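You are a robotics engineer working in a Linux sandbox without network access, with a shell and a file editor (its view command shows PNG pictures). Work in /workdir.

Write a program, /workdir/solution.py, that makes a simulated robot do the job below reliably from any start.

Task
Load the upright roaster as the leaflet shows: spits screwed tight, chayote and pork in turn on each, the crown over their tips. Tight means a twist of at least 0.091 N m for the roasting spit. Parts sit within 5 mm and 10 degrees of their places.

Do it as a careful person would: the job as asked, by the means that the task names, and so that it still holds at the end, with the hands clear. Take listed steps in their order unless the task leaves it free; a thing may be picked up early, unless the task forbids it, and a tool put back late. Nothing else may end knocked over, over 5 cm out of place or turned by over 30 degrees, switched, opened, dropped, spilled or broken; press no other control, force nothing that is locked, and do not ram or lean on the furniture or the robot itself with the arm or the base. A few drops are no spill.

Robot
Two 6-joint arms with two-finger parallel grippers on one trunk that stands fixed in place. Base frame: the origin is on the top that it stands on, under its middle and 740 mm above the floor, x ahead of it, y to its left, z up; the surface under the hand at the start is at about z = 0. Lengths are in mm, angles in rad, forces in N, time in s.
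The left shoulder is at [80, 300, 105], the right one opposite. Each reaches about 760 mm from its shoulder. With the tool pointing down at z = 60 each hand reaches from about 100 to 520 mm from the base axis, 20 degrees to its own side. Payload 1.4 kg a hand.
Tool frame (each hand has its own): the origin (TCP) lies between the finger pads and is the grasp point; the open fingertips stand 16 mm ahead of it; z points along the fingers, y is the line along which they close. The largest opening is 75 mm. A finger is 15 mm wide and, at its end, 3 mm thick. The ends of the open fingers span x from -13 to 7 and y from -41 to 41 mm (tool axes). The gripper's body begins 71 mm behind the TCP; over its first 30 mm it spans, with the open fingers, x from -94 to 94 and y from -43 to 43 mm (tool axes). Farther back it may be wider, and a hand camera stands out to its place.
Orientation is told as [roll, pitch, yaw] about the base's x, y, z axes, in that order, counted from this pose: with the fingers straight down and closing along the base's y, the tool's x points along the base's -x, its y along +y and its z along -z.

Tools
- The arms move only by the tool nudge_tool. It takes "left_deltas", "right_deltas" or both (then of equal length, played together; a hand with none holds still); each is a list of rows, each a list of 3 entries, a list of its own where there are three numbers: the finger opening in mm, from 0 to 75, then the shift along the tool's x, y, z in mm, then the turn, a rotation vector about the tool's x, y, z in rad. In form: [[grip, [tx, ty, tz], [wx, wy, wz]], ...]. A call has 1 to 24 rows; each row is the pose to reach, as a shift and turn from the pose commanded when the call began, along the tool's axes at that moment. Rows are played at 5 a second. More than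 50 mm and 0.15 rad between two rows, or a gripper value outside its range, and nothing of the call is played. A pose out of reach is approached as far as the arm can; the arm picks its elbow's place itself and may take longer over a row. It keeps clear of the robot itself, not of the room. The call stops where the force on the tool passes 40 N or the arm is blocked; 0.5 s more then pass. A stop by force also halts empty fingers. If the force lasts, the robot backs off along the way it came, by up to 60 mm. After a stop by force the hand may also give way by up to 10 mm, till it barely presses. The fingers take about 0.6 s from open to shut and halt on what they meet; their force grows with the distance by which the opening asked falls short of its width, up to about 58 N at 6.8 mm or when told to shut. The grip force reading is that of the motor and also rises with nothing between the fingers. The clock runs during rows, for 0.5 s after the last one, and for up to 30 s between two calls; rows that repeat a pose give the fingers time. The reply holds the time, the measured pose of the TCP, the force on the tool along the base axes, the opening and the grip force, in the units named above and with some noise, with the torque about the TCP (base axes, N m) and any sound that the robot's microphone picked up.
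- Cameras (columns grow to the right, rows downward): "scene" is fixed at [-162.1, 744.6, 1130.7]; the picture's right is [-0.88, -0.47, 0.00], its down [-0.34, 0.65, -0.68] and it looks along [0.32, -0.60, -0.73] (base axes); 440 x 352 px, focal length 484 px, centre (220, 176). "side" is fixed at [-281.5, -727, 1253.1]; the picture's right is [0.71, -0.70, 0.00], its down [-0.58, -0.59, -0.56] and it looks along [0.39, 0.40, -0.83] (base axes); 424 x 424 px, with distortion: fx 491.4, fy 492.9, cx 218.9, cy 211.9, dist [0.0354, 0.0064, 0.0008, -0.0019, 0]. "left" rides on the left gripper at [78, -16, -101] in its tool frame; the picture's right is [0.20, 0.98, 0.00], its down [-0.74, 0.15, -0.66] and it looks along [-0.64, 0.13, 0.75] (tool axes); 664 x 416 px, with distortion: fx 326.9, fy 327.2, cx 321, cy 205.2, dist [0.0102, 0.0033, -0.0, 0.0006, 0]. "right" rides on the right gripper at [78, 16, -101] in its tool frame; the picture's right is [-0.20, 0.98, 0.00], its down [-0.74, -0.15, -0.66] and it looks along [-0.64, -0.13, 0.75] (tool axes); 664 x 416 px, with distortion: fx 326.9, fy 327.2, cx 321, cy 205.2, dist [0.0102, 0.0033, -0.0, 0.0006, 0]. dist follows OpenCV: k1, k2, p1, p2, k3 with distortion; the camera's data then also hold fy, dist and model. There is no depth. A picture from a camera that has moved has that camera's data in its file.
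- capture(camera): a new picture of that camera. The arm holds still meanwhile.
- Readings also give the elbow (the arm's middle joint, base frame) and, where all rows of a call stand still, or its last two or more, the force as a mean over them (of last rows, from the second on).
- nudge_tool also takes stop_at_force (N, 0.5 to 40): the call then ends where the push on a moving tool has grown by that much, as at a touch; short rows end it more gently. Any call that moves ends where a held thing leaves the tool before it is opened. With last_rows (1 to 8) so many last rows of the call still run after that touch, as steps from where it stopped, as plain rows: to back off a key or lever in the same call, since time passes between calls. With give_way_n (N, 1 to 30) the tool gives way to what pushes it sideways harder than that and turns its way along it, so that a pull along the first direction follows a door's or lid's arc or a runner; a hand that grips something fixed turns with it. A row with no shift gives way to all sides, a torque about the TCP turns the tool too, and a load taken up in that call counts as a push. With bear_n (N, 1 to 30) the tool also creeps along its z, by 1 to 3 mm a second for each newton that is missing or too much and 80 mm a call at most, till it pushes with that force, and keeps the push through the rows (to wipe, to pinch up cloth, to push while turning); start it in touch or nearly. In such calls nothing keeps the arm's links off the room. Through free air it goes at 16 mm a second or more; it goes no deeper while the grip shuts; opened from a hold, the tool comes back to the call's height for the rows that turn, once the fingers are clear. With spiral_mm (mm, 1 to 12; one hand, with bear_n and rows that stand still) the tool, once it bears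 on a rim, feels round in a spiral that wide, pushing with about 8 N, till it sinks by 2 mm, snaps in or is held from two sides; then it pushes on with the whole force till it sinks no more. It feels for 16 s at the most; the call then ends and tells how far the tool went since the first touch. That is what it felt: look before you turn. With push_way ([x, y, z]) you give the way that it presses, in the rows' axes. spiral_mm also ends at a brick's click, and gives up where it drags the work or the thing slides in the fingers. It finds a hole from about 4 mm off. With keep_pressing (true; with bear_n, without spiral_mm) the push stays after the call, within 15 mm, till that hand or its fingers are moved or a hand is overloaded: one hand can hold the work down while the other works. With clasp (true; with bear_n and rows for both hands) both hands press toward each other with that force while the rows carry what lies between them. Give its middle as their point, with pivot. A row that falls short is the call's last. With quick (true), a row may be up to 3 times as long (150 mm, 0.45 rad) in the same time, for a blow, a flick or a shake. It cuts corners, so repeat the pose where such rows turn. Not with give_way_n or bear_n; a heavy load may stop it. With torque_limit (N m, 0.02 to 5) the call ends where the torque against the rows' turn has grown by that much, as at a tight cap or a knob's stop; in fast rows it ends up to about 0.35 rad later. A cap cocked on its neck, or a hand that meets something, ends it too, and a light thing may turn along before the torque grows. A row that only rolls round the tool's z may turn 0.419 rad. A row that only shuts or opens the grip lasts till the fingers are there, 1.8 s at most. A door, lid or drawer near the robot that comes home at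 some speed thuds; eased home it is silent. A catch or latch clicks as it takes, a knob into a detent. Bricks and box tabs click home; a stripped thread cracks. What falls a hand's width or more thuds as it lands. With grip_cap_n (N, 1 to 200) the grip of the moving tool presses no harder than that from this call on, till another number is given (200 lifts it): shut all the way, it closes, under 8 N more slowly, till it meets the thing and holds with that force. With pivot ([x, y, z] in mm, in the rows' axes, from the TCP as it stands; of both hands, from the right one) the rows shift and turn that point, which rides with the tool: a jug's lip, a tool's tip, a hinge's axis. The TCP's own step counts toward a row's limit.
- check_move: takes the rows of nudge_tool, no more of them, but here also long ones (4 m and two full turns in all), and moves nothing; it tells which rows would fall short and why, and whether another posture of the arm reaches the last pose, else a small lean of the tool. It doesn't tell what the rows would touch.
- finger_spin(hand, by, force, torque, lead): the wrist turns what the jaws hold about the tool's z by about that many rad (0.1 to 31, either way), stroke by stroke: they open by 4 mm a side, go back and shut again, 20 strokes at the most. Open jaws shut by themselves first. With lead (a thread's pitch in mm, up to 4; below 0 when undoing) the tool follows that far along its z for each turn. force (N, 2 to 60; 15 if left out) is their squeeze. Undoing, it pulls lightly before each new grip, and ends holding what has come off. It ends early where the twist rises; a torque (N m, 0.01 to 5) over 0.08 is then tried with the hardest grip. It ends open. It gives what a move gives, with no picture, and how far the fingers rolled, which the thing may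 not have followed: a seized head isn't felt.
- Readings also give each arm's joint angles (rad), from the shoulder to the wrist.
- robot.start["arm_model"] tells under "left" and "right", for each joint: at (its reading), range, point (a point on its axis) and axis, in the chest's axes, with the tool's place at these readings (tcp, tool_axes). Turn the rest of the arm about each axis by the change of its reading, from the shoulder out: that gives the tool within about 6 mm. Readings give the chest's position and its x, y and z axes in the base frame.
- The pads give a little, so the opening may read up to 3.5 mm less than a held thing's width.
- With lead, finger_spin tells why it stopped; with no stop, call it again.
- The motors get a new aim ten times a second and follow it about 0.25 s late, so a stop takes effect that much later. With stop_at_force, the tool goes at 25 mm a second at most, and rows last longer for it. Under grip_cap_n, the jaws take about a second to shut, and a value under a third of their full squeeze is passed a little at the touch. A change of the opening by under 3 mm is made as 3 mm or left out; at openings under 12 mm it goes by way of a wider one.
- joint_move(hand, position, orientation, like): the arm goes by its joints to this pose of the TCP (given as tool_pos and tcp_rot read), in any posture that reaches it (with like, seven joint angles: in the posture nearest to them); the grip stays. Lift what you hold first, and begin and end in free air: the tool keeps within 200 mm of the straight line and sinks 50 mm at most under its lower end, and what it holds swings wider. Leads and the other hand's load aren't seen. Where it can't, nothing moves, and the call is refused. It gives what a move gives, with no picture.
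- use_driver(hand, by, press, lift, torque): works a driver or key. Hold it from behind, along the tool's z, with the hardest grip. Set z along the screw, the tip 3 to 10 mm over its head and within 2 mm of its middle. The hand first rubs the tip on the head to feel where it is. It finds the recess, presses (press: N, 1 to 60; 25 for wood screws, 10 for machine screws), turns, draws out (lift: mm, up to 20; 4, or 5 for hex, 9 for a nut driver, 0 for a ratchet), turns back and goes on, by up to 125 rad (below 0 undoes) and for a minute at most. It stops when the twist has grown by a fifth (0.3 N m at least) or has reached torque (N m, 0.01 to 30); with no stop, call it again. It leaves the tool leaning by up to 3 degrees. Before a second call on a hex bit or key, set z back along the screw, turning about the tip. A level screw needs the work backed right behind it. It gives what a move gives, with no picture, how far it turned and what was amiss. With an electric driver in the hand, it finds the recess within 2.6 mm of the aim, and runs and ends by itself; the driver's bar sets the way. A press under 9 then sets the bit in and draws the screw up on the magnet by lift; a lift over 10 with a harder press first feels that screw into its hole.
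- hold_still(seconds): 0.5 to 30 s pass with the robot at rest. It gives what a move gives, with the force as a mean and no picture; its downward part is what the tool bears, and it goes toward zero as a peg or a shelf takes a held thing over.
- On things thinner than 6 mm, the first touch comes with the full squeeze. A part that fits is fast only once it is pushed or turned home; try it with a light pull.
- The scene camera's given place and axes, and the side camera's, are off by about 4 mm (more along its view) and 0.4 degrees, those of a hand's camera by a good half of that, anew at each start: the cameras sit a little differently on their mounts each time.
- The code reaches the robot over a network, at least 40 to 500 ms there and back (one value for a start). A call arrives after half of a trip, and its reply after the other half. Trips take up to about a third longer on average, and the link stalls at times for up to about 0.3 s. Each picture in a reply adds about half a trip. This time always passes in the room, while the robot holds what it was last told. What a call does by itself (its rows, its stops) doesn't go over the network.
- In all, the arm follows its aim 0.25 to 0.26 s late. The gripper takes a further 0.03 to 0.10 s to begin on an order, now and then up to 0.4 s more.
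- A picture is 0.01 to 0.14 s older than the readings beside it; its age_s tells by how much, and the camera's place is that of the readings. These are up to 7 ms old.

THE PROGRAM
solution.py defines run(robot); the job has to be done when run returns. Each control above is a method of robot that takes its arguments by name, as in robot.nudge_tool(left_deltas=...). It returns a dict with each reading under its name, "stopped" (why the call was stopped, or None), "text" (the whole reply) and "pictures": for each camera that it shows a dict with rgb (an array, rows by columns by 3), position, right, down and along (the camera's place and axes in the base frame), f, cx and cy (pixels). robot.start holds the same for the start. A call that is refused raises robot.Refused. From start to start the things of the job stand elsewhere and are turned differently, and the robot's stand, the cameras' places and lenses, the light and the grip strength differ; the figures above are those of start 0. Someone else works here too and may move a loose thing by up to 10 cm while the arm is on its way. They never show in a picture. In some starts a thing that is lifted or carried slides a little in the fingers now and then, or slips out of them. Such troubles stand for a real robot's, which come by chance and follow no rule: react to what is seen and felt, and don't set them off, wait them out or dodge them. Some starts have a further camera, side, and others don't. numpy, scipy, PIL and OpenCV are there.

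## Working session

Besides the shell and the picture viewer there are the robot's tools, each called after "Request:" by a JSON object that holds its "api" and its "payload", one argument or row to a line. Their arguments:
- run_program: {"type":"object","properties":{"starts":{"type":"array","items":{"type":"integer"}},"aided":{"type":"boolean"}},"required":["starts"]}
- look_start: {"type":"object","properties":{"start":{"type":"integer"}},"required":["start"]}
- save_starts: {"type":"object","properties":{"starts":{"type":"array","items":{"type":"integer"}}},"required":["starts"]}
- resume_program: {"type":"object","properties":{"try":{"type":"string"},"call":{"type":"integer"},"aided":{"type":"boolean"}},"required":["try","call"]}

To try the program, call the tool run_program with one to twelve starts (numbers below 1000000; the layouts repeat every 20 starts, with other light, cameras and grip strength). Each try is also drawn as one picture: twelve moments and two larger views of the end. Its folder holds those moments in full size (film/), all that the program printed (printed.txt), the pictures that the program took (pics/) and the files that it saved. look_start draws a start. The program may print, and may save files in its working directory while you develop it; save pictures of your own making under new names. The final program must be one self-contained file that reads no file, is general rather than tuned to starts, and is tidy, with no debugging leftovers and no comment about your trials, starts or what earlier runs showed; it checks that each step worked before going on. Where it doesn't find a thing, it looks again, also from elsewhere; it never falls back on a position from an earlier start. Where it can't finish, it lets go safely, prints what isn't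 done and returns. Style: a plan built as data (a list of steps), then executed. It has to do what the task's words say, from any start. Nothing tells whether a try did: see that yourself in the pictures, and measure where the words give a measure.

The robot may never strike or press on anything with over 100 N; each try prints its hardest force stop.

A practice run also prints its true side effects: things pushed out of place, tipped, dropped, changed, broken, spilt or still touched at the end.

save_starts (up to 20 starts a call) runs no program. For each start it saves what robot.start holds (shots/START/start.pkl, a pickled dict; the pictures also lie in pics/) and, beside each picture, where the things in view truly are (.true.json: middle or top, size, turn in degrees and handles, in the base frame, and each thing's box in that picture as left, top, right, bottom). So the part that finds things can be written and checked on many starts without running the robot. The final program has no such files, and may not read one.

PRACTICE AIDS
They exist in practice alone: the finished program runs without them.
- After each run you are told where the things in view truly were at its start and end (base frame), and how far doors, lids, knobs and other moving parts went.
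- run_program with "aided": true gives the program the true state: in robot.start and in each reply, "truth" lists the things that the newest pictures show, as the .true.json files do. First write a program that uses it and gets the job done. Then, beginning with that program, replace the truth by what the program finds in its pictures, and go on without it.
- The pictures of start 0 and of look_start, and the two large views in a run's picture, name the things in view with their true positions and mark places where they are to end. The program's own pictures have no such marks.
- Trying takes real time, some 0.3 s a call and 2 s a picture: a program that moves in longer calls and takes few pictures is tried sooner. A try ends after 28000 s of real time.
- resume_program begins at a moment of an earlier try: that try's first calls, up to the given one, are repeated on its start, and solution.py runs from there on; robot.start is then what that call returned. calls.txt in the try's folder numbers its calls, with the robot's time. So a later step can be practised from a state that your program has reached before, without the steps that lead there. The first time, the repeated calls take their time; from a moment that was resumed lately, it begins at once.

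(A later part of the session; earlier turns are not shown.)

```bash
cd /workdir; sed -n 1131,1700p solution.py
```

```text
    BALLS = balls(np.outer(np.linspace(-HALF, HALF, 9), Y), 1.0)

    def edges(self, eye):
        up = 150 * np.array([np.sin(self.LEAN), 0, np.cos(self.LEAN)])
        corners = [side * self.HALF * Y for side in (-1, 1)]
        return [stroke(*corners, 40)] + [stroke(corner, corner + up, 12, 1.5) for corner in corners]


# ---------------------------------------------------------------- fitting a part to pictures
def match(thing, pos, axes, view, field):
    """For each pose, how many millimetres of the thing's edges the picture bears out, and how many it could."""
    eye = np.einsum("ni,nij->nj", view.pos - pos, axes)
    parts = [[np.broadcast_to(a, (len(pos),) + a.shape[-2:]) for a in part] for part in thing.edges(eye)]
    points, tangents = (np.concatenate(a, 1).astype(np.float32) for a in zip(*parts))
    turn = (np.swapaxes(axes, 1, 2) @ view.axes).astype(np.float32)
    local, tangents = (points - eye[:, None].astype(np.float32)) @ turn, tangents @ turn
    along = tangents[..., :2] - local[..., :2] * tangents[..., 2:] / np.maximum(local[..., 2:], 1)
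    uv = view.pixel(local)
    seen, length = view.sample(field, uv), norm(along) + 1e-6
    u, v = along[..., 0], along[..., 1]
    shown = view.shows(uv)
    agree = (seen[..., 0] * (v * v - u * u) - seen[..., 1] * 2 * u * v) / length
    return (agree * shown).sum(1), (length * shown).sum(1)


def blurred(thing, view, mm):
    field, pixels = getattr(view, thing.EDGES), mm * view.scale(thing.middle)
    return cv2.GaussianBlur(field, (0, 0), pixels) * np.hypot(1, pixels / 1.2) if pixels > 0.5 else field


def freedoms(shift=(0, 0, 0), turn=(0, 0, 0), axes=np.eye(3)):
    """The ways in which a pose may be off, as rows of shift and turn, each one standard deviation long."""
    rows = np.kron(np.eye(2), axes.T) * np.concatenate([shift, np.multiply(turn, DEG)])[:, None]
    return rows[norm(rows) > 0]


def fit(thing, views, ways, blur=2.5, about=None, count=120, rounds=9):
    """Move a thing the given ways till its edges lie best on the pictures'. Gives it, with the share borne out."""
    chance = np.random.default_rng(0)
    about = thing.middle if about is None else about
    weights = unit([min(view.scale(thing.middle), 1.6) for view in views]) ** 2

    def poses(x):
        turns = rot(x @ ways[:, 3:])
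        return about + x @ ways[:, :3] + turns @ (thing.pos - about), turns @ thing.axes

    mean, spread = np.zeros(len(ways)), 1.3 * np.eye(len(ways))
    for i, mm in enumerate(blur * 0.7 ** np.arange(rounds)):
        x = mean + chance.normal(size=(count * (3 if i == 0 else 1), len(ways))) @ spread.T
        x[0] = mean
        score = sum(w * match(thing, *poses(x), view, blurred(thing, view, mm))[0] for w, view in zip(weights, views))
        best = x[np.argsort(1.5 * norm(x) ** 2 - score)[:count // 8]]
        mean = best.mean(0)
        spread = np.linalg.cholesky(0.8 * np.cov(best.T).reshape(len(ways), -1) + 0.2 * spread @ spread.T)
    pos, axes = poses(mean[None])
    thing = thing.moved(pos[0], axes[0])
    thing.share = borne_out(thing, views)
    return thing


def borne_out(thing, views):
    """The share of a thing's edges that the pictures bear out; where it has parts, each must show."""
    if thing.PARTS:
        parts = thing.PARTS if len(views) > 1 and not thing.upright else thing.PARTS[:2]
        shares = [max(borne_out(part(thing.pos, thing.axes), views), 0) for part in parts]
        return float(np.prod(shares) ** (1 / len(shares)))
    found, could = 0.0, 1e-9
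    for view in views:
        slack = np.concatenate([[0 * Z], circle(0 * Z, 1.2, view.pos - thing.pos, 6)]) * (len(views) > 1)
        a, b = match(thing, thing.pos + slack, np.tile(thing.axes, (7, 1, 1)), view, blurred(thing, view, 0.6))
        weight = min(view.scale(thing.middle), 1.6) ** 2
        found, could = found + weight * a.max(), could + weight * max(b[0], 15)
    return float(found / could)


def best_views(thing, views, most):
    """The pictures that show a thing whole and large."""
    points = thing.balls()[:, :3]
    grades = np.array([view.shows(view.project(points), 8).mean() ** 3 * view.focal[0] / norm(view.pos - thing.middle)
                       * np.sqrt(max(unit(view.pos - thing.middle)[2], 0)) for view in views])
    return [views[i] for i in np.argsort(-grades)[:most] if grades[i] > max(0.15, 0.35 * grades.max())]
# ---------------------------------------------------------------- what lies on the table
CELL = 3.0


def grid(low, high, z, step=CELL):
    return np.moveaxis(np.mgrid[low[0]:high[0]:step, low[1]:high[1]:step, z:z + 1][..., 0], 0, -1).astype(float)


def sharpness(view, points):
    """Pixels to the millimetre that a picture gives to level ground at some points."""
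    d = points - view.pos
    return view.shows(view.project(points)) * np.minimum(np.maximum(-d[..., 2], 0) * view.focal[0] / norm(d) ** 2, 1.2)


def from_above(views, cells, layers):
    """The mean of some picture layers at cells of the table, and how well each cell was seen."""
    total, weight = 0, np.full(cells.shape[:-1], 1e-4)
    for view in views:
        w = sharpness(view, cells) ** 3
        total = total + w[..., None] * view.sample(np.float32(np.dstack(layers(view) + [view.free])), view.project(cells))
        weight += w
        view.shed()
    return np.moveaxis(total[..., :-1] / weight[..., None], -1, 0), weight ** (1 / 3)


def disc_mean(image, radius):
    disc = np.float32(cv2.getStructuringElement(cv2.MORPH_ELLIPSE, (2 * round(radius / CELL) + 1,) * 2))
    return cv2.filter2D(np.float32(image), -1, disc / disc.sum(), borderType=cv2.BORDER_CONSTANT)


def peaks(points, scores, distance, most):
    """Indices of the best scores, none close to a better one."""
    scores, found = np.array(scores, float), []
    while len(found) < most and len(scores) and scores.max() > 0:
        found.append(np.argmax(scores))
        scores[norm(points - points[found[-1]]) < distance] = 0
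    return found


class Ground:
    """The height of the table, its two boards and the dish."""

    def __init__(self, foot, views):
        self.foot, self.middle, self.boards = foot, foot.pos[1], []
        cells = grid(foot.pos - [300, 520, 0], foot.pos + [260, 520, 0], BOARD_Z)
        (wood,), _ = from_above(views, cells, lambda v: [(v.blue < -0.17) & (v.red > 0.07) & (v.red + v.blue < 0.04)])
        for patch in blobs(opened(wood > 0.6, 5), 4000)[:2]:
            middle, size, angle = cv2.minAreaRect(np.float32(cells[patch][:, :2]))
            self.boards.append((at_height(middle, 0), rot(angle * DEG * Z), np.array(size) / 2 + 1))
        if len(self.boards) < 2:
            raise Trouble("the two boards don't show")
        middle = max((middle for middle, _, _ in self.boards), key=lambda middle: middle[1])
        self.pegs = balls(middle + [[111, y, BOARD_Z + 5] for y in (-70, 10, 90)], 5.0)
        far = max(middle[0] + np.abs(axes[0, :2]) @ half for middle, axes, half in self.boards)
        self.leaflet = refit(Leaflet([far + 3, foot.pos[1], 1]), views, freedoms((6, 15, 0), (0, 0, 1)), 8)

    def barred(self, points):
        """Where no loose thing can lie: under the leaflet or off the table."""
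        x, y, _ = np.moveaxis((points - self.leaflet.pos) @ self.leaflet.axes, -1, 0)
        return (x > -5) & (np.abs(y) < Leaflet.HALF) | (np.abs(points[..., 1] - self.middle) > TABLE_HALF)

    def off_boards(self, points):
        """How far points lie outside the boards; below 0 on them."""
        return np.min([(np.abs((points - middle) @ axes)[..., :2] - half).max(-1) for middle, axes, half in self.boards], 0)

    def height(self, points, slack=0.0):
        r = apart(points, self.foot.pos)
        return np.select([r < FOOT_R - 14 - slack, r < FOOT_R + slack, self.off_boards(points) < slack], [FLOOR_Z, RIM_Z, BOARD_Z], 0.0)

    def level_off(self, thing):
        """Set a thing flat on the ground, where it seems to lie so."""
        heights = self.height(circle(thing.pos, 8.0, n=8))
        on_edge = np.ptp(self.height(circle(thing.pos, 24.0, n=16))) > 0
        if thing.tilt < (11 if on_edge else 25) * DEG:
            z = heights[np.argmin(np.abs(heights - thing.BOTTOM - thing.pos[2]))]
            thing.pos, thing.axes = at_height(thing.pos, z - thing.BOTTOM), rot(bearing(thing.axes[:, 0]) * Z)

    def laid_spits(self, nuts, yaws):
        """Poses in which spits would rest, with their nuts at some places."""
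        nuts = nuts * [1, 1, 0] + (self.height(nuts, 5.0) + NUT_R)[:, None] * Z
        s = np.arange(40.0, 101.0, 12.0)
        under = self.height(nuts[:, None] + s[:, None] * heading(yaws)[:, None])
        slope = ((under + ROD_R - nuts[:, 2:]) / s).max(1)
        axes = rot(yaws[:, None] * Z) @ rot((np.pi / 2 - np.arctan(slope))[:, None] * Y)
        return nuts - axes[..., 2] * NUT_H / 2, axes


def scan(thing, pos, axes, views):
    """The share of a thing's edges that the pictures bear out, for each of many rough poses; where it has parts, each must show."""
    if thing.PARTS:
        return np.prod([scan(part(0 * Z), pos, axes, views).clip(0) for part in thing.PARTS[:2 if axes[0, 2, 2] > 0.7 else 3]], 0)
    middles = pos + axes @ thing.BALLS[:, :3].mean(0)
    grades = np.array([sharpness(view, middles) ** 2 for view in views])
    grades *= (grades >= np.sort(grades, 0)[-min(4, len(views))]) & (grades > 0.3 * grades.max(0))
    found, could = np.zeros(len(pos)), np.zeros(len(pos))
    for view, grade in zip(views, grades):
        chosen = np.nonzero(grade)[0]
        if len(chosen):
            field = blurred(thing.moved(np.median(pos[chosen], 0), np.eye(3)), view, 2.5)
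            for part in np.array_split(chosen, 1 + len(chosen) // 2000):
                a, b = match(thing, pos[part], axes[part], view, field)
                found[part] += grade[part] * a
                could[part] += grade[part] * (b + 60)
            view.shed()
    return found / np.maximum(could, 1e-9)


def refit(thing, views, ways, most=5):
    views = best_views(thing, views, most)
    if not views:
        thing.share = 0.0
        return thing
    thing = fit(thing, views, ways)
    for view in views:
        view.shed()
    return thing


def on_its_edge(kind, place, views, ground):
    """The round that best fits the pictures among those that stand on their edges near a place."""
    near = grid(place - 9, place + 10, 0).reshape(-1, 3)
    pos, yaws = np.repeat(near, 12, 0), np.tile(np.arange(12) * 15 * DEG, len(near))
    pos[:, 2], axes = ground.height(pos) + ROUND_R, rot(yaws[:, None] * Z) @ rot(89 * DEG * Y)
    best = np.argmax(scan(kind(0 * Z), pos, axes, views))
    return refit(kind(pos[best], axes[best]), views, freedoms((3, 3, 3), (5, 5, 5)))


def take_stock(views, cells, ground, wanted, known):
    """Find things among some cells of the table, besides the known; wanted tells how many there can be of each kind."""
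    (green, red, busy), seen = from_above(views, cells, lambda v: [Chayote.colour(v), Pork.colour(v), norm(v.all_edges)])
    usable = (seen > 0.3) & ~ground.barred(cells)
    found = []
    for kind, colour in ((Chayote, green), (Pork, red)):
        fill = disc_mean(colour, 19)[usable]
        for i in peaks(cells[usable], fill - 0.3, 30, 8):
            found.append(refit(kind(at_height(cells[usable][i], 15)), views, freedoms((4, 4, 5), (14, 14, 0))))
            ground.level_off(found[-1])
            if found[-1].share < 0.5:
                found.append(on_its_edge(kind, cells[usable][i], views, ground))
    robot_feet = (cells[..., 0] < 110) & (np.abs(np.abs(cells[..., 1]) - 300) < 110) | (apart(cells, 0 * Z) < 90)
    usable &= ~robot_feet
    for thing in found:
        usable &= apart(cells, thing.pos) > 27
    places, busy = cells[::2, ::2][usable[::2, ::2]], disc_mean(busy, 14)[::2, ::2][usable[::2, ::2]]
    level = places * [1, 1, 0] + ground.height(places)[:, None] * Z
    places = places[np.argsort(-busy)[:max(len(places) // 12, 150)]]
    if wanted[Crown] and len(places):
        pos, yaws = np.repeat(places, 15, 0), np.tile(np.arange(15) * 8 * DEG, len(places))
        pos[:, 2], axes = ground.height(pos), rot(yaws[:, None] * Z)
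        for i in peaks(pos, scan(Crown(0 * Z), pos, axes, views), 30, 3):
            found.append(refit(Crown(pos[i], axes[i]), views, freedoms((3, 3, 3), (2, 2, 4))))
            ground.level_off(found[-1])
    if wanted[Spit] and len(places):
        pos, axes = ground.laid_spits(np.repeat(places, 72, 0), np.tile(np.arange(72) * 5 * DEG, len(places)))
        for i in peaks(np.hstack([pos, 40 * axes[..., 2]]), scan(Spit(0 * Z), pos, axes, views), 25, 10 + 2 * wanted[Spit]):
            found.append(refit(Spit(pos[i], axes[i]), views, freedoms((3, 3, 4), (3, 3, 0), axes[i])))
        for i in peaks(level, scan(Spit(0 * Z), level, np.tile(np.eye(3), (len(level), 1, 1)), views), 25, 4):
            found.append(refit(Spit(level[i]), views, freedoms((3, 3, 0))))
    kept = []
    for thing in sorted(found, key=lambda thing: -thing.share):
        room_left = sum(type(other) is type(thing) for other in kept) < wanted[type(thing)]
        inside = between(balls(thing.balls()[:, :3], 0)[:, None], np.concatenate([other.balls() for other in kept + known])) < 0
        if room_left and thing.share > thing.LEAST and inside.mean() < 0.1:
            kept.append(thing)
    return kept
# ---------------------------------------------------------------- keeping clear
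TRAVEL_Z, GUARD, ARMS_APART = 24.0, 8.0, 25.0


class Room:
    """What the hands must keep clear of: balls round the things and the robot, the ground and the leaflet."""

    def __init__(self, arms):
        self.arms, self.roaster, self.ground, self.things = arms, None, None, []
        self.mast = balls(np.outer(np.arange(0, 500, 40), Z), 55.0)

    @property
    def posts(self):
        return np.concatenate([self.mast] + [arm.post for arm in self.arms])

    def other(self, arm):
        return self.arms[arm is self.arms[0]]

    def clutter(self, but=()):
        """Balls round all that is on the table."""
        found = [thing.balls() for thing in [self.roaster, *self.things] if thing is not None and thing not in but]
        found += [arm.post for arm in self.arms if arm not in but] + ([self.ground.pegs] if self.ground else [])
        return np.concatenate(found + [self.mast])

    def off_leaflet(self, points):
        """How far points are from the leaflet; till that is measured, from a wall behind the roaster."""
        if self.roaster is None:
            return np.full(points.shape[:-1], np.inf)
        leaflet = self.ground.leaflet if self.ground else Leaflet(self.roaster.pos + (FOOT_R + 25) * X)
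        x, y, z = np.moveaxis((points - leaflet.pos) @ leaflet.axes, -1, 0)
        ahead = z * np.sin(Leaflet.LEAN - DEG) - x * np.cos(Leaflet.LEAN - DEG)
        return np.maximum(ahead, np.abs(y) - Leaflet.HALF - 4) if self.ground else ahead

    def gaps(self, arm, q, gap, load, but, floor):
        """For each posture, the least distance of the hand and its load from the room, and of the arm from the robot itself.
< truncated lines 282-297 >
        links = np.concatenate([arm.body(np.atleast_2d(q), hand=False), balls(joints[:, 4], 46.0)[:, None]], 1)
        least = np.minimum(least, np.column_stack([between(links[:, -2:], clutter), between(links, np.concatenate([self.mast, other])) + 15]))
        fixed = np.concatenate([clutter, other, arm.post])
        upper = joints[:, 1, None] + (joints[:, 2] - joints[:, 1])[:, None] * np.linspace(0.15, 1, 8)[:, None]
        local = (np.concatenate([np.broadcast_to(fixed[:, :3], (len(p), len(fixed), 3)), upper], 1) - p[:, None]) @ axes
        radii = np.concatenate([fixed[:, 3], np.full(8, 38.0)])
        own = np.intp(np.arange(len(radii)) >= len(fixed) - len(arm.post))
        for low, high, faces in hulls:
            box = norm(np.maximum(0, np.maximum(low - local, local - high)))
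            i, k = np.nonzero(box - radii < least[:, own].clip(0.1))
            inside = (local[i, k] @ faces[:, :3].T + faces[:, 3]).max(1)
            np.minimum.at(least, (i, own[k]), np.where(inside > 0, np.maximum(inside, box[i, k]), inside) - radii[k])
        if len(load):
            i, k = np.nonzero(norm(local - load[:, :3].mean(0)) - radii < 130)
            np.minimum.at(least, (i, own[k]), between(balls(local[i, k], radii[k])[:, None], load))
        return least

    def clearance(self, arm, q, floor=BOARD_Z):
        """For each posture, how far the hand as it is now stays from everything."""
        return (self.gaps(arm, q, max(arm.gap, arm.opening), arm.load, (), floor) - [0, GUARD]).min(1)

    def costs(self, arm, p, axes, lifts, gap, but=()):
        """How awkward it is to work at each pose and at some heights above it; infinite where it can't be done."""
        cost, way = np.full(p.shape[:-1], np.inf), np.stack([p + lift * Z for lift in lifts])
        q, slack = arm.chain.solve(way, axes)
        slack = slack.min(0)
        good = slack > 0.02
        if good.any():
            parts = np.array_split(q[:, good].reshape(-1, 6), 1 + good.sum() // 100)
            clear, own = np.concatenate([self.gaps(arm, part, gap, NOTHING, but, None) for part in parts]).reshape(len(lifts), -1, 2).min(0).T
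            cramp = 0.08 / slack[good] + 8 / np.clip(clear, 1, 15) + (np.maximum(30 - own, 0) / 8) ** 2
            cost[good] = np.where((clear > 2.5) & (own > -5), cramp + arm.reluctance(q[-1, good]), np.inf)
        return cost

    def raised(self, arm, q, rise):
        """A posture above another, the tool swung outward as far as the wrist needs."""
        p, axes = arm.chain.pose(q)
        out = heading(bearing(p - arm.chain.base))
        swings = rot(np.outer(np.arange(0, 50, 6) * DEG, np.cross(out, Z)))
        postures, slack = arm.chain.solve(p + rise * Z, swings @ axes, q)
        return postures[np.argmax(slack > 0.01)] if rise > 0 and slack.max() > 0.01 else q

    def detours(self, arm, start, goal):
        """Ways from one posture to another: straight, then ever higher, then by random postures on the way."""
        yield []
        heights = arm.chain.pose(np.array([start, goal]))[0][:, 2]
        chance = np.random.default_rng(0)
        for level in (50, 80, 110, 150, 190, 240):
            ends = [self.raised(arm, q, max(level - z, 0)) for q, z in zip((start, goal), heights)]
            yield ends
        for level in (0, 80, 130, 190) * 40:
            ends = [self.raised(arm, q, max(level - z, 0)) for q, z in zip((start, goal), heights)]
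            middles = (ends[0] + ends[1]) / 2 + chance.normal(0, 0.35, (30, 6))
            middles = middles[arm.chain.slack(middles) > 0.03]
            if len(middles):
                yield [ends[0], middles[np.argmax(self.clearance(arm, middles))], ends[1]]

    def route(self, arm, goal, margin=16.0):
        """Postures that lead to a goal, as low as is safe."""
        start = arm.q
        ends = self.clearance(arm, [start, goal], floor=TRAVEL_Z) - 1.5
        best, most = None, -0.5 * margin
        for between in self.detours(arm, start, goal) if arm.admits(goal) else ():
            way = [start, *between, goal]
            path = np.concatenate([np.linspace(a, b, 2 + int(np.abs(b - a).max() / 0.025)) for a, b in zip(way, way[1:])])
            p = arm.chain.pose(path)[0]
            gone = np.cumsum(norm(np.diff(p, axis=0, prepend=p[:1])))
            wanted = np.minimum(margin, np.minimum(ends[0] + 0.1 * gone, ends[1] + 0.1 * (gone[-1] - gone)))
            spare = np.min(self.clearance(arm, path, floor=TRAVEL_Z) - wanted)
            if spare > most and arm.passes(path):
                best, most = [*between, goal], spare
            if most >= 0:
                break
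        if best is None:
            arm.shunned.append(goal)
            raise NoWay(f"no clear way for the {arm.name} hand")
        return best

    def travel(self, arm, goal):
        """Go to a posture. Where the robot's command has strayed from ours on the way, bring the two together."""
        arm.sag = np.zeros(6)
        arm.follow(self.route(arm, goal) + [goal] * 2)
        if norm(arm.pose()[0] - arm.chain.pose(goal)[0]) > 6:
            arm.rest()
            arm.follow([goal] * 2)

    def go(self, arm, p, axes):
        q, slack = arm.chain.solve(p, axes)
        if slack < 0:
            raise NoWay(f"the {arm.name} hand doesn't reach there")
        self.travel(arm, q)


# ---------------------------------------------------------------- where to look from
def viewpoints(room, arm, target, distance, count=1500, lowest=100.0, seed=0):
    """Random safe postures that show a target in the upper middle of the hand's picture."""
    chance = np.random.default_rng(seed)
    out = bearing(target - arm.chain.base)
    axes = rot(out * Z) @ tool_axes(0, chance.uniform(-25, 45, count) * DEG, chance.uniform(-30, 30, count) * DEG)
    axes = axes @ rot(chance.uniform(-110, 110, (count, 1)) * DEG * Z)
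    seat, lens = arm.camera(np.zeros(3), axes)
    uv = arm.lens.centre * [1, 0.56] + chance.uniform(-1, 1, (count, 2)) * [90, 15]
    rays = np.einsum("nij,nj->ni", lens, arm.lens.ray(uv) @ arm.lens.axes)
    p = target - rays * chance.uniform(*distance, (count, 1)) - seat
    keep = (rays[:, 2] < -0.5) & (p[:, 2] > lowest) & (apart(p, arm.chain.base) > 120)
    q, slack = arm.chain.solve(p[keep], axes[keep])
    q = q[(slack > 0.05) & (np.abs(q[:, 0]) < 105 * DEG)]
    return q[room.clearance(arm, q, floor=lowest - TIP_Z - 30) > 25] if len(q) else q


def in_sight(room, arm, q, points, margin=25):
    """For each posture, how many pixels to the millimetre each point would get; 0 where it wouldn't show."""
    p, axes = arm.chain.pose(q)
    eyes, lenses = arm.camera(p, axes)
    held = np.concatenate([p[:, None] + arm.load[:, :3] @ np.swapaxes(axes, 1, 2), np.tile(arm.load[:, 3:], (len(q), 1, 1))], 2)
    free = cv2.erode(arm.finger_mask(arm.opening), np.ones((margin, margin), np.uint8), borderValue=0)
    standing = np.concatenate([room.posts, room.other(arm).body()])
    grades = np.zeros((len(q), len(points)))
    for grade, eye, lens, links in zip(grades, eyes, lenses, np.concatenate([arm.body(q, hand=False), held], 1)):
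        local = (points - eye) @ lens
        shown = np.nonzero((arm.lens.sample(free, arm.lens.pixel(local)) > 0) & (local[:, 2] > 50))[0]
        rays, blocks = unit(points[shown] - eye), np.concatenate([standing, links])
        along = np.clip(rays @ (blocks[:, :3] - eye).T, 0, norm(local[shown])[:, None])
        hidden = (norm(blocks[:, :3] - eye) ** 2 - 2 * along * (rays @ (blocks[:, :3] - eye).T) + along ** 2 < blocks[:, 3] ** 2).any(1)
        grade[shown] = ~hidden * arm.lens.focal[0] / norm(local[shown]) * np.maximum(-rays[:, 2], 0)
    return grades


def tour(postures, first):
    """An order that makes a short way through some postures."""
    left, way = list(postures), [first]
    while left:
        way.append(left.pop(int(np.argmin((np.abs(np.array(left) - way[-1]) * [2, 1, 1, 1, 1, 1]).max(1)))))
    return way[1:]


def spread_out(postures, count):
    """Some of the postures, as unlike each other as can be."""
    weights = np.array([2, 1, 1, 1.5, 1.5, 0.6])
    chosen = [postures[np.argmin(norm((postures - postures.mean(0)) * weights))]]
    while len(chosen) < min(count, len(postures)):
        chosen.append(postures[np.argmax(norm((postures[:, None] - chosen) * weights).min(1))])
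    return chosen


def covering(room, arm, cells, most, seed, times=2):
    """Postures whose pictures together show each cell of the table several times."""
    chance = np.random.default_rng(seed)
    targets = cells[chance.choice(len(cells), 24)]
    pool = np.concatenate([viewpoints(room, arm, t, (240, 400), 250, 110, seed + i) for i, t in enumerate(targets)])
    worth = np.clip((in_sight(room, arm, pool, cells) - 0.4) / 0.3, 0, 1)
    chosen, missing = [], np.full(len(cells), float(times))
    while len(chosen) < most and len(pool):
        gains = np.minimum(worth, missing) @ (missing + 0.2)
        best = np.argmax(gains)
        if gains[best] < 12:
            break
        chosen.append(pool[best])
        missing = np.maximum(missing - worth[best], 0)
        worth[np.abs(pool - pool[best]).max(1) < 0.35] = 0
    return chosen


# ---------------------------------------------------------------- taking bearings
COUNTS = {Spit: 3, Chayote: 6, Pork: 6, Crown: 1}


class Scout:
    """Finds the roaster, calibrates the arms on it and keeps track of what lies where."""

    def __init__(self, robot):
        self.link = Link(robot)
        self.arms = [Arm(self.link, name) for name in HANDS]
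        self.room = Room(self.arms)
        self.worker, self.counts, self.seed = None, dict(COUNTS), itertools.count()

    def park(self, arm):
        if np.abs(arm.q - arm.parked).max() > 0.1:
            self.room.travel(arm, arm.parked)

    def use(self, arm):
        """Give one arm the table to itself."""
        self.park(self.room.other(arm))
        self.worker = arm
        return arm

    def by_distance(self, place):
        return sorted(self.arms, key=lambda arm: abs(apart(place, arm.chain.base) - 250))

    def look(self, arm):
        return arm.look().without(np.concatenate([self.room.posts, arm.body(hand=False), self.room.other(arm).body()]))

    def look_from(self, arm, postures):
        """A picture from each of the postures that there is a clear way to."""
        views = []
        for q in tour(postures, arm.q):
            with contextlib.suppress(NoWay):
                self.room.travel(arm, q)
                views.append(self.look(arm))
        return views

    def peek(self, arm, p, axes, points):
        """A picture of some points from a pose, or from as near to it as shows them all from above."""
        steps = [0, 15, 35, 60], [0, -20, 20, -45], [0, -22, 22], [0, -8, 8, -16, 16, -28, 28], [0, -30, 30, -60, 60]
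        rise, back, aside, swing, turn = (a.reshape(-1, 1) for a in np.meshgrid(*steps))
        level = np.array([np.cross(Z, axes[:, 1]), axes[:, 1] * [1, 1, 0]])
        q, slack = arm.chain.solve(p + rise * Z + np.hstack([back, aside]) @ level, rot(turn * DEG * Z) @ axes @ rot(swing * DEG * Y))
        effort = norm(np.hstack([rise / 2, back, aside, 2 * swing, turn]))[slack > 0.01]
        q = q[slack > 0.01]
        if not len(q):
            raise NoWay(f"the {arm.name} hand doesn't reach there")
        shown = np.minimum(in_sight(self.room, arm, q, points, 11), 1).mean(1) ** 3
        cramp = np.maximum([9, 30] - self.room.gaps(arm, q, max(arm.gap, arm.opening), arm.load, (), BOARD_Z), 0) @ [1 / 3, 1 / 25]
        for _ in range(6):
            with contextlib.suppress(NoWay):
                self.room.travel(arm, q[np.argmin(effort / 250 + cramp + arm.reluctance(q) / 25 - shown)])
                return self.look(arm)
        raise NoWay(f"the {arm.name} hand gets no view")

    def spot_foot(self):
        """The foot's middle, from the fixed camera or, where that doesn't show it, from a hand's."""
        for arm in self.arms:
            self.park(arm)
        centre = find_foot(View(self.link.picture("scene")))
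        for swing, arm in itertools.product((-40, -15, -60), self.arms):
            if centre is None:
                axes = tool_axes(arm.side * swing * DEG, 12 * DEG)
                place = at_height(arm.chain.base + 230 * heading(arm.side * swing * DEG), 170)
                self.room.travel(self.use(arm), arm.chain.solve(place, axes)[0])
                centre = find_foot(self.look(arm))
        if centre is None:
            raise Trouble("the roaster's foot is nowhere to be seen")
        return at_height(centre, 0)

    def follow_roaster(self):
        """Measure the roaster afresh, wherever it now stands."""
        roaster, fits = self.room.roaster, []
        views = self.look_over(roaster.pos, FOOT_R + 50)
        for centre in [roaster.pos] + [centre for view in views if (centre := find_foot(view)) is not None]:
            rough = refit(roaster.moved(at_height(centre, 0), roaster.axes), views, freedoms((6, 6, 0)))
            turns = rot(np.outer(np.arange(-60, 60, 3) * DEG, Z)) @ roaster.axes
            best = np.argmax(scan(rough, np.tile(rough.pos, (len(turns), 1)), turns, views))
            fits += [refit(rough.moved(rough.pos, axes), views, freedoms((3, 3, 0), (0, 0, 3))) for axes in (turns[best], roaster.axes)]
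        found = max(fits, key=lambda thing: thing.share)
        if found.share > roaster.LEAST + 0.1:
            roaster.adopt(found)

    def calibrate(self, arm, first):
        """Look at the foot from unlike postures, and fit the arm's errors to the pictures."""
        foot = self.room.roaster
        pool = viewpoints(self.room, self.use(arm), foot.pos + 15 * Z, (230, 440), lowest=100, seed=next(self.seed))
        pool = pool[(in_sight(self.room, arm, pool, foot.pos + circle(RIM_Z * Z, 70, n=8)) > 0).all(1)]
        if len(pool) < 10:
            raise Trouble(f"the {arm.name} hand can't get a view of the foot")
        views = self.look_from(arm, spread_out(pool, 10))
        seen = [(view, centre) for view in views if (centre := find_foot(view)) is not None]
        if len(seen) < 4:
            raise Trouble("the foot is not where it was")
        arm.gain = np.median([table_gain(view, centre) for view, centre in seen], 0)
        for view in views:
            view.gain = arm.gain
            view.shed()
        sightings, yaw = [], None
        for view, centre in seen:
            sighting = sight_foot(view, centre, yaw)
            if sighting and sighting["studs"] >= 2:
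                sightings.append((view, sighting))
                yaw = bearing(sighting["axes"][:, 0])
        if len(sightings) < 4:
            raise Trouble("the foot's studs don't show")
        self.room.roaster, misfit = calibrate(arm, sightings, foot, first)
        if misfit > 1.5:
            raise Trouble(f"the {arm.name} hand's pictures of the foot don't agree")
```

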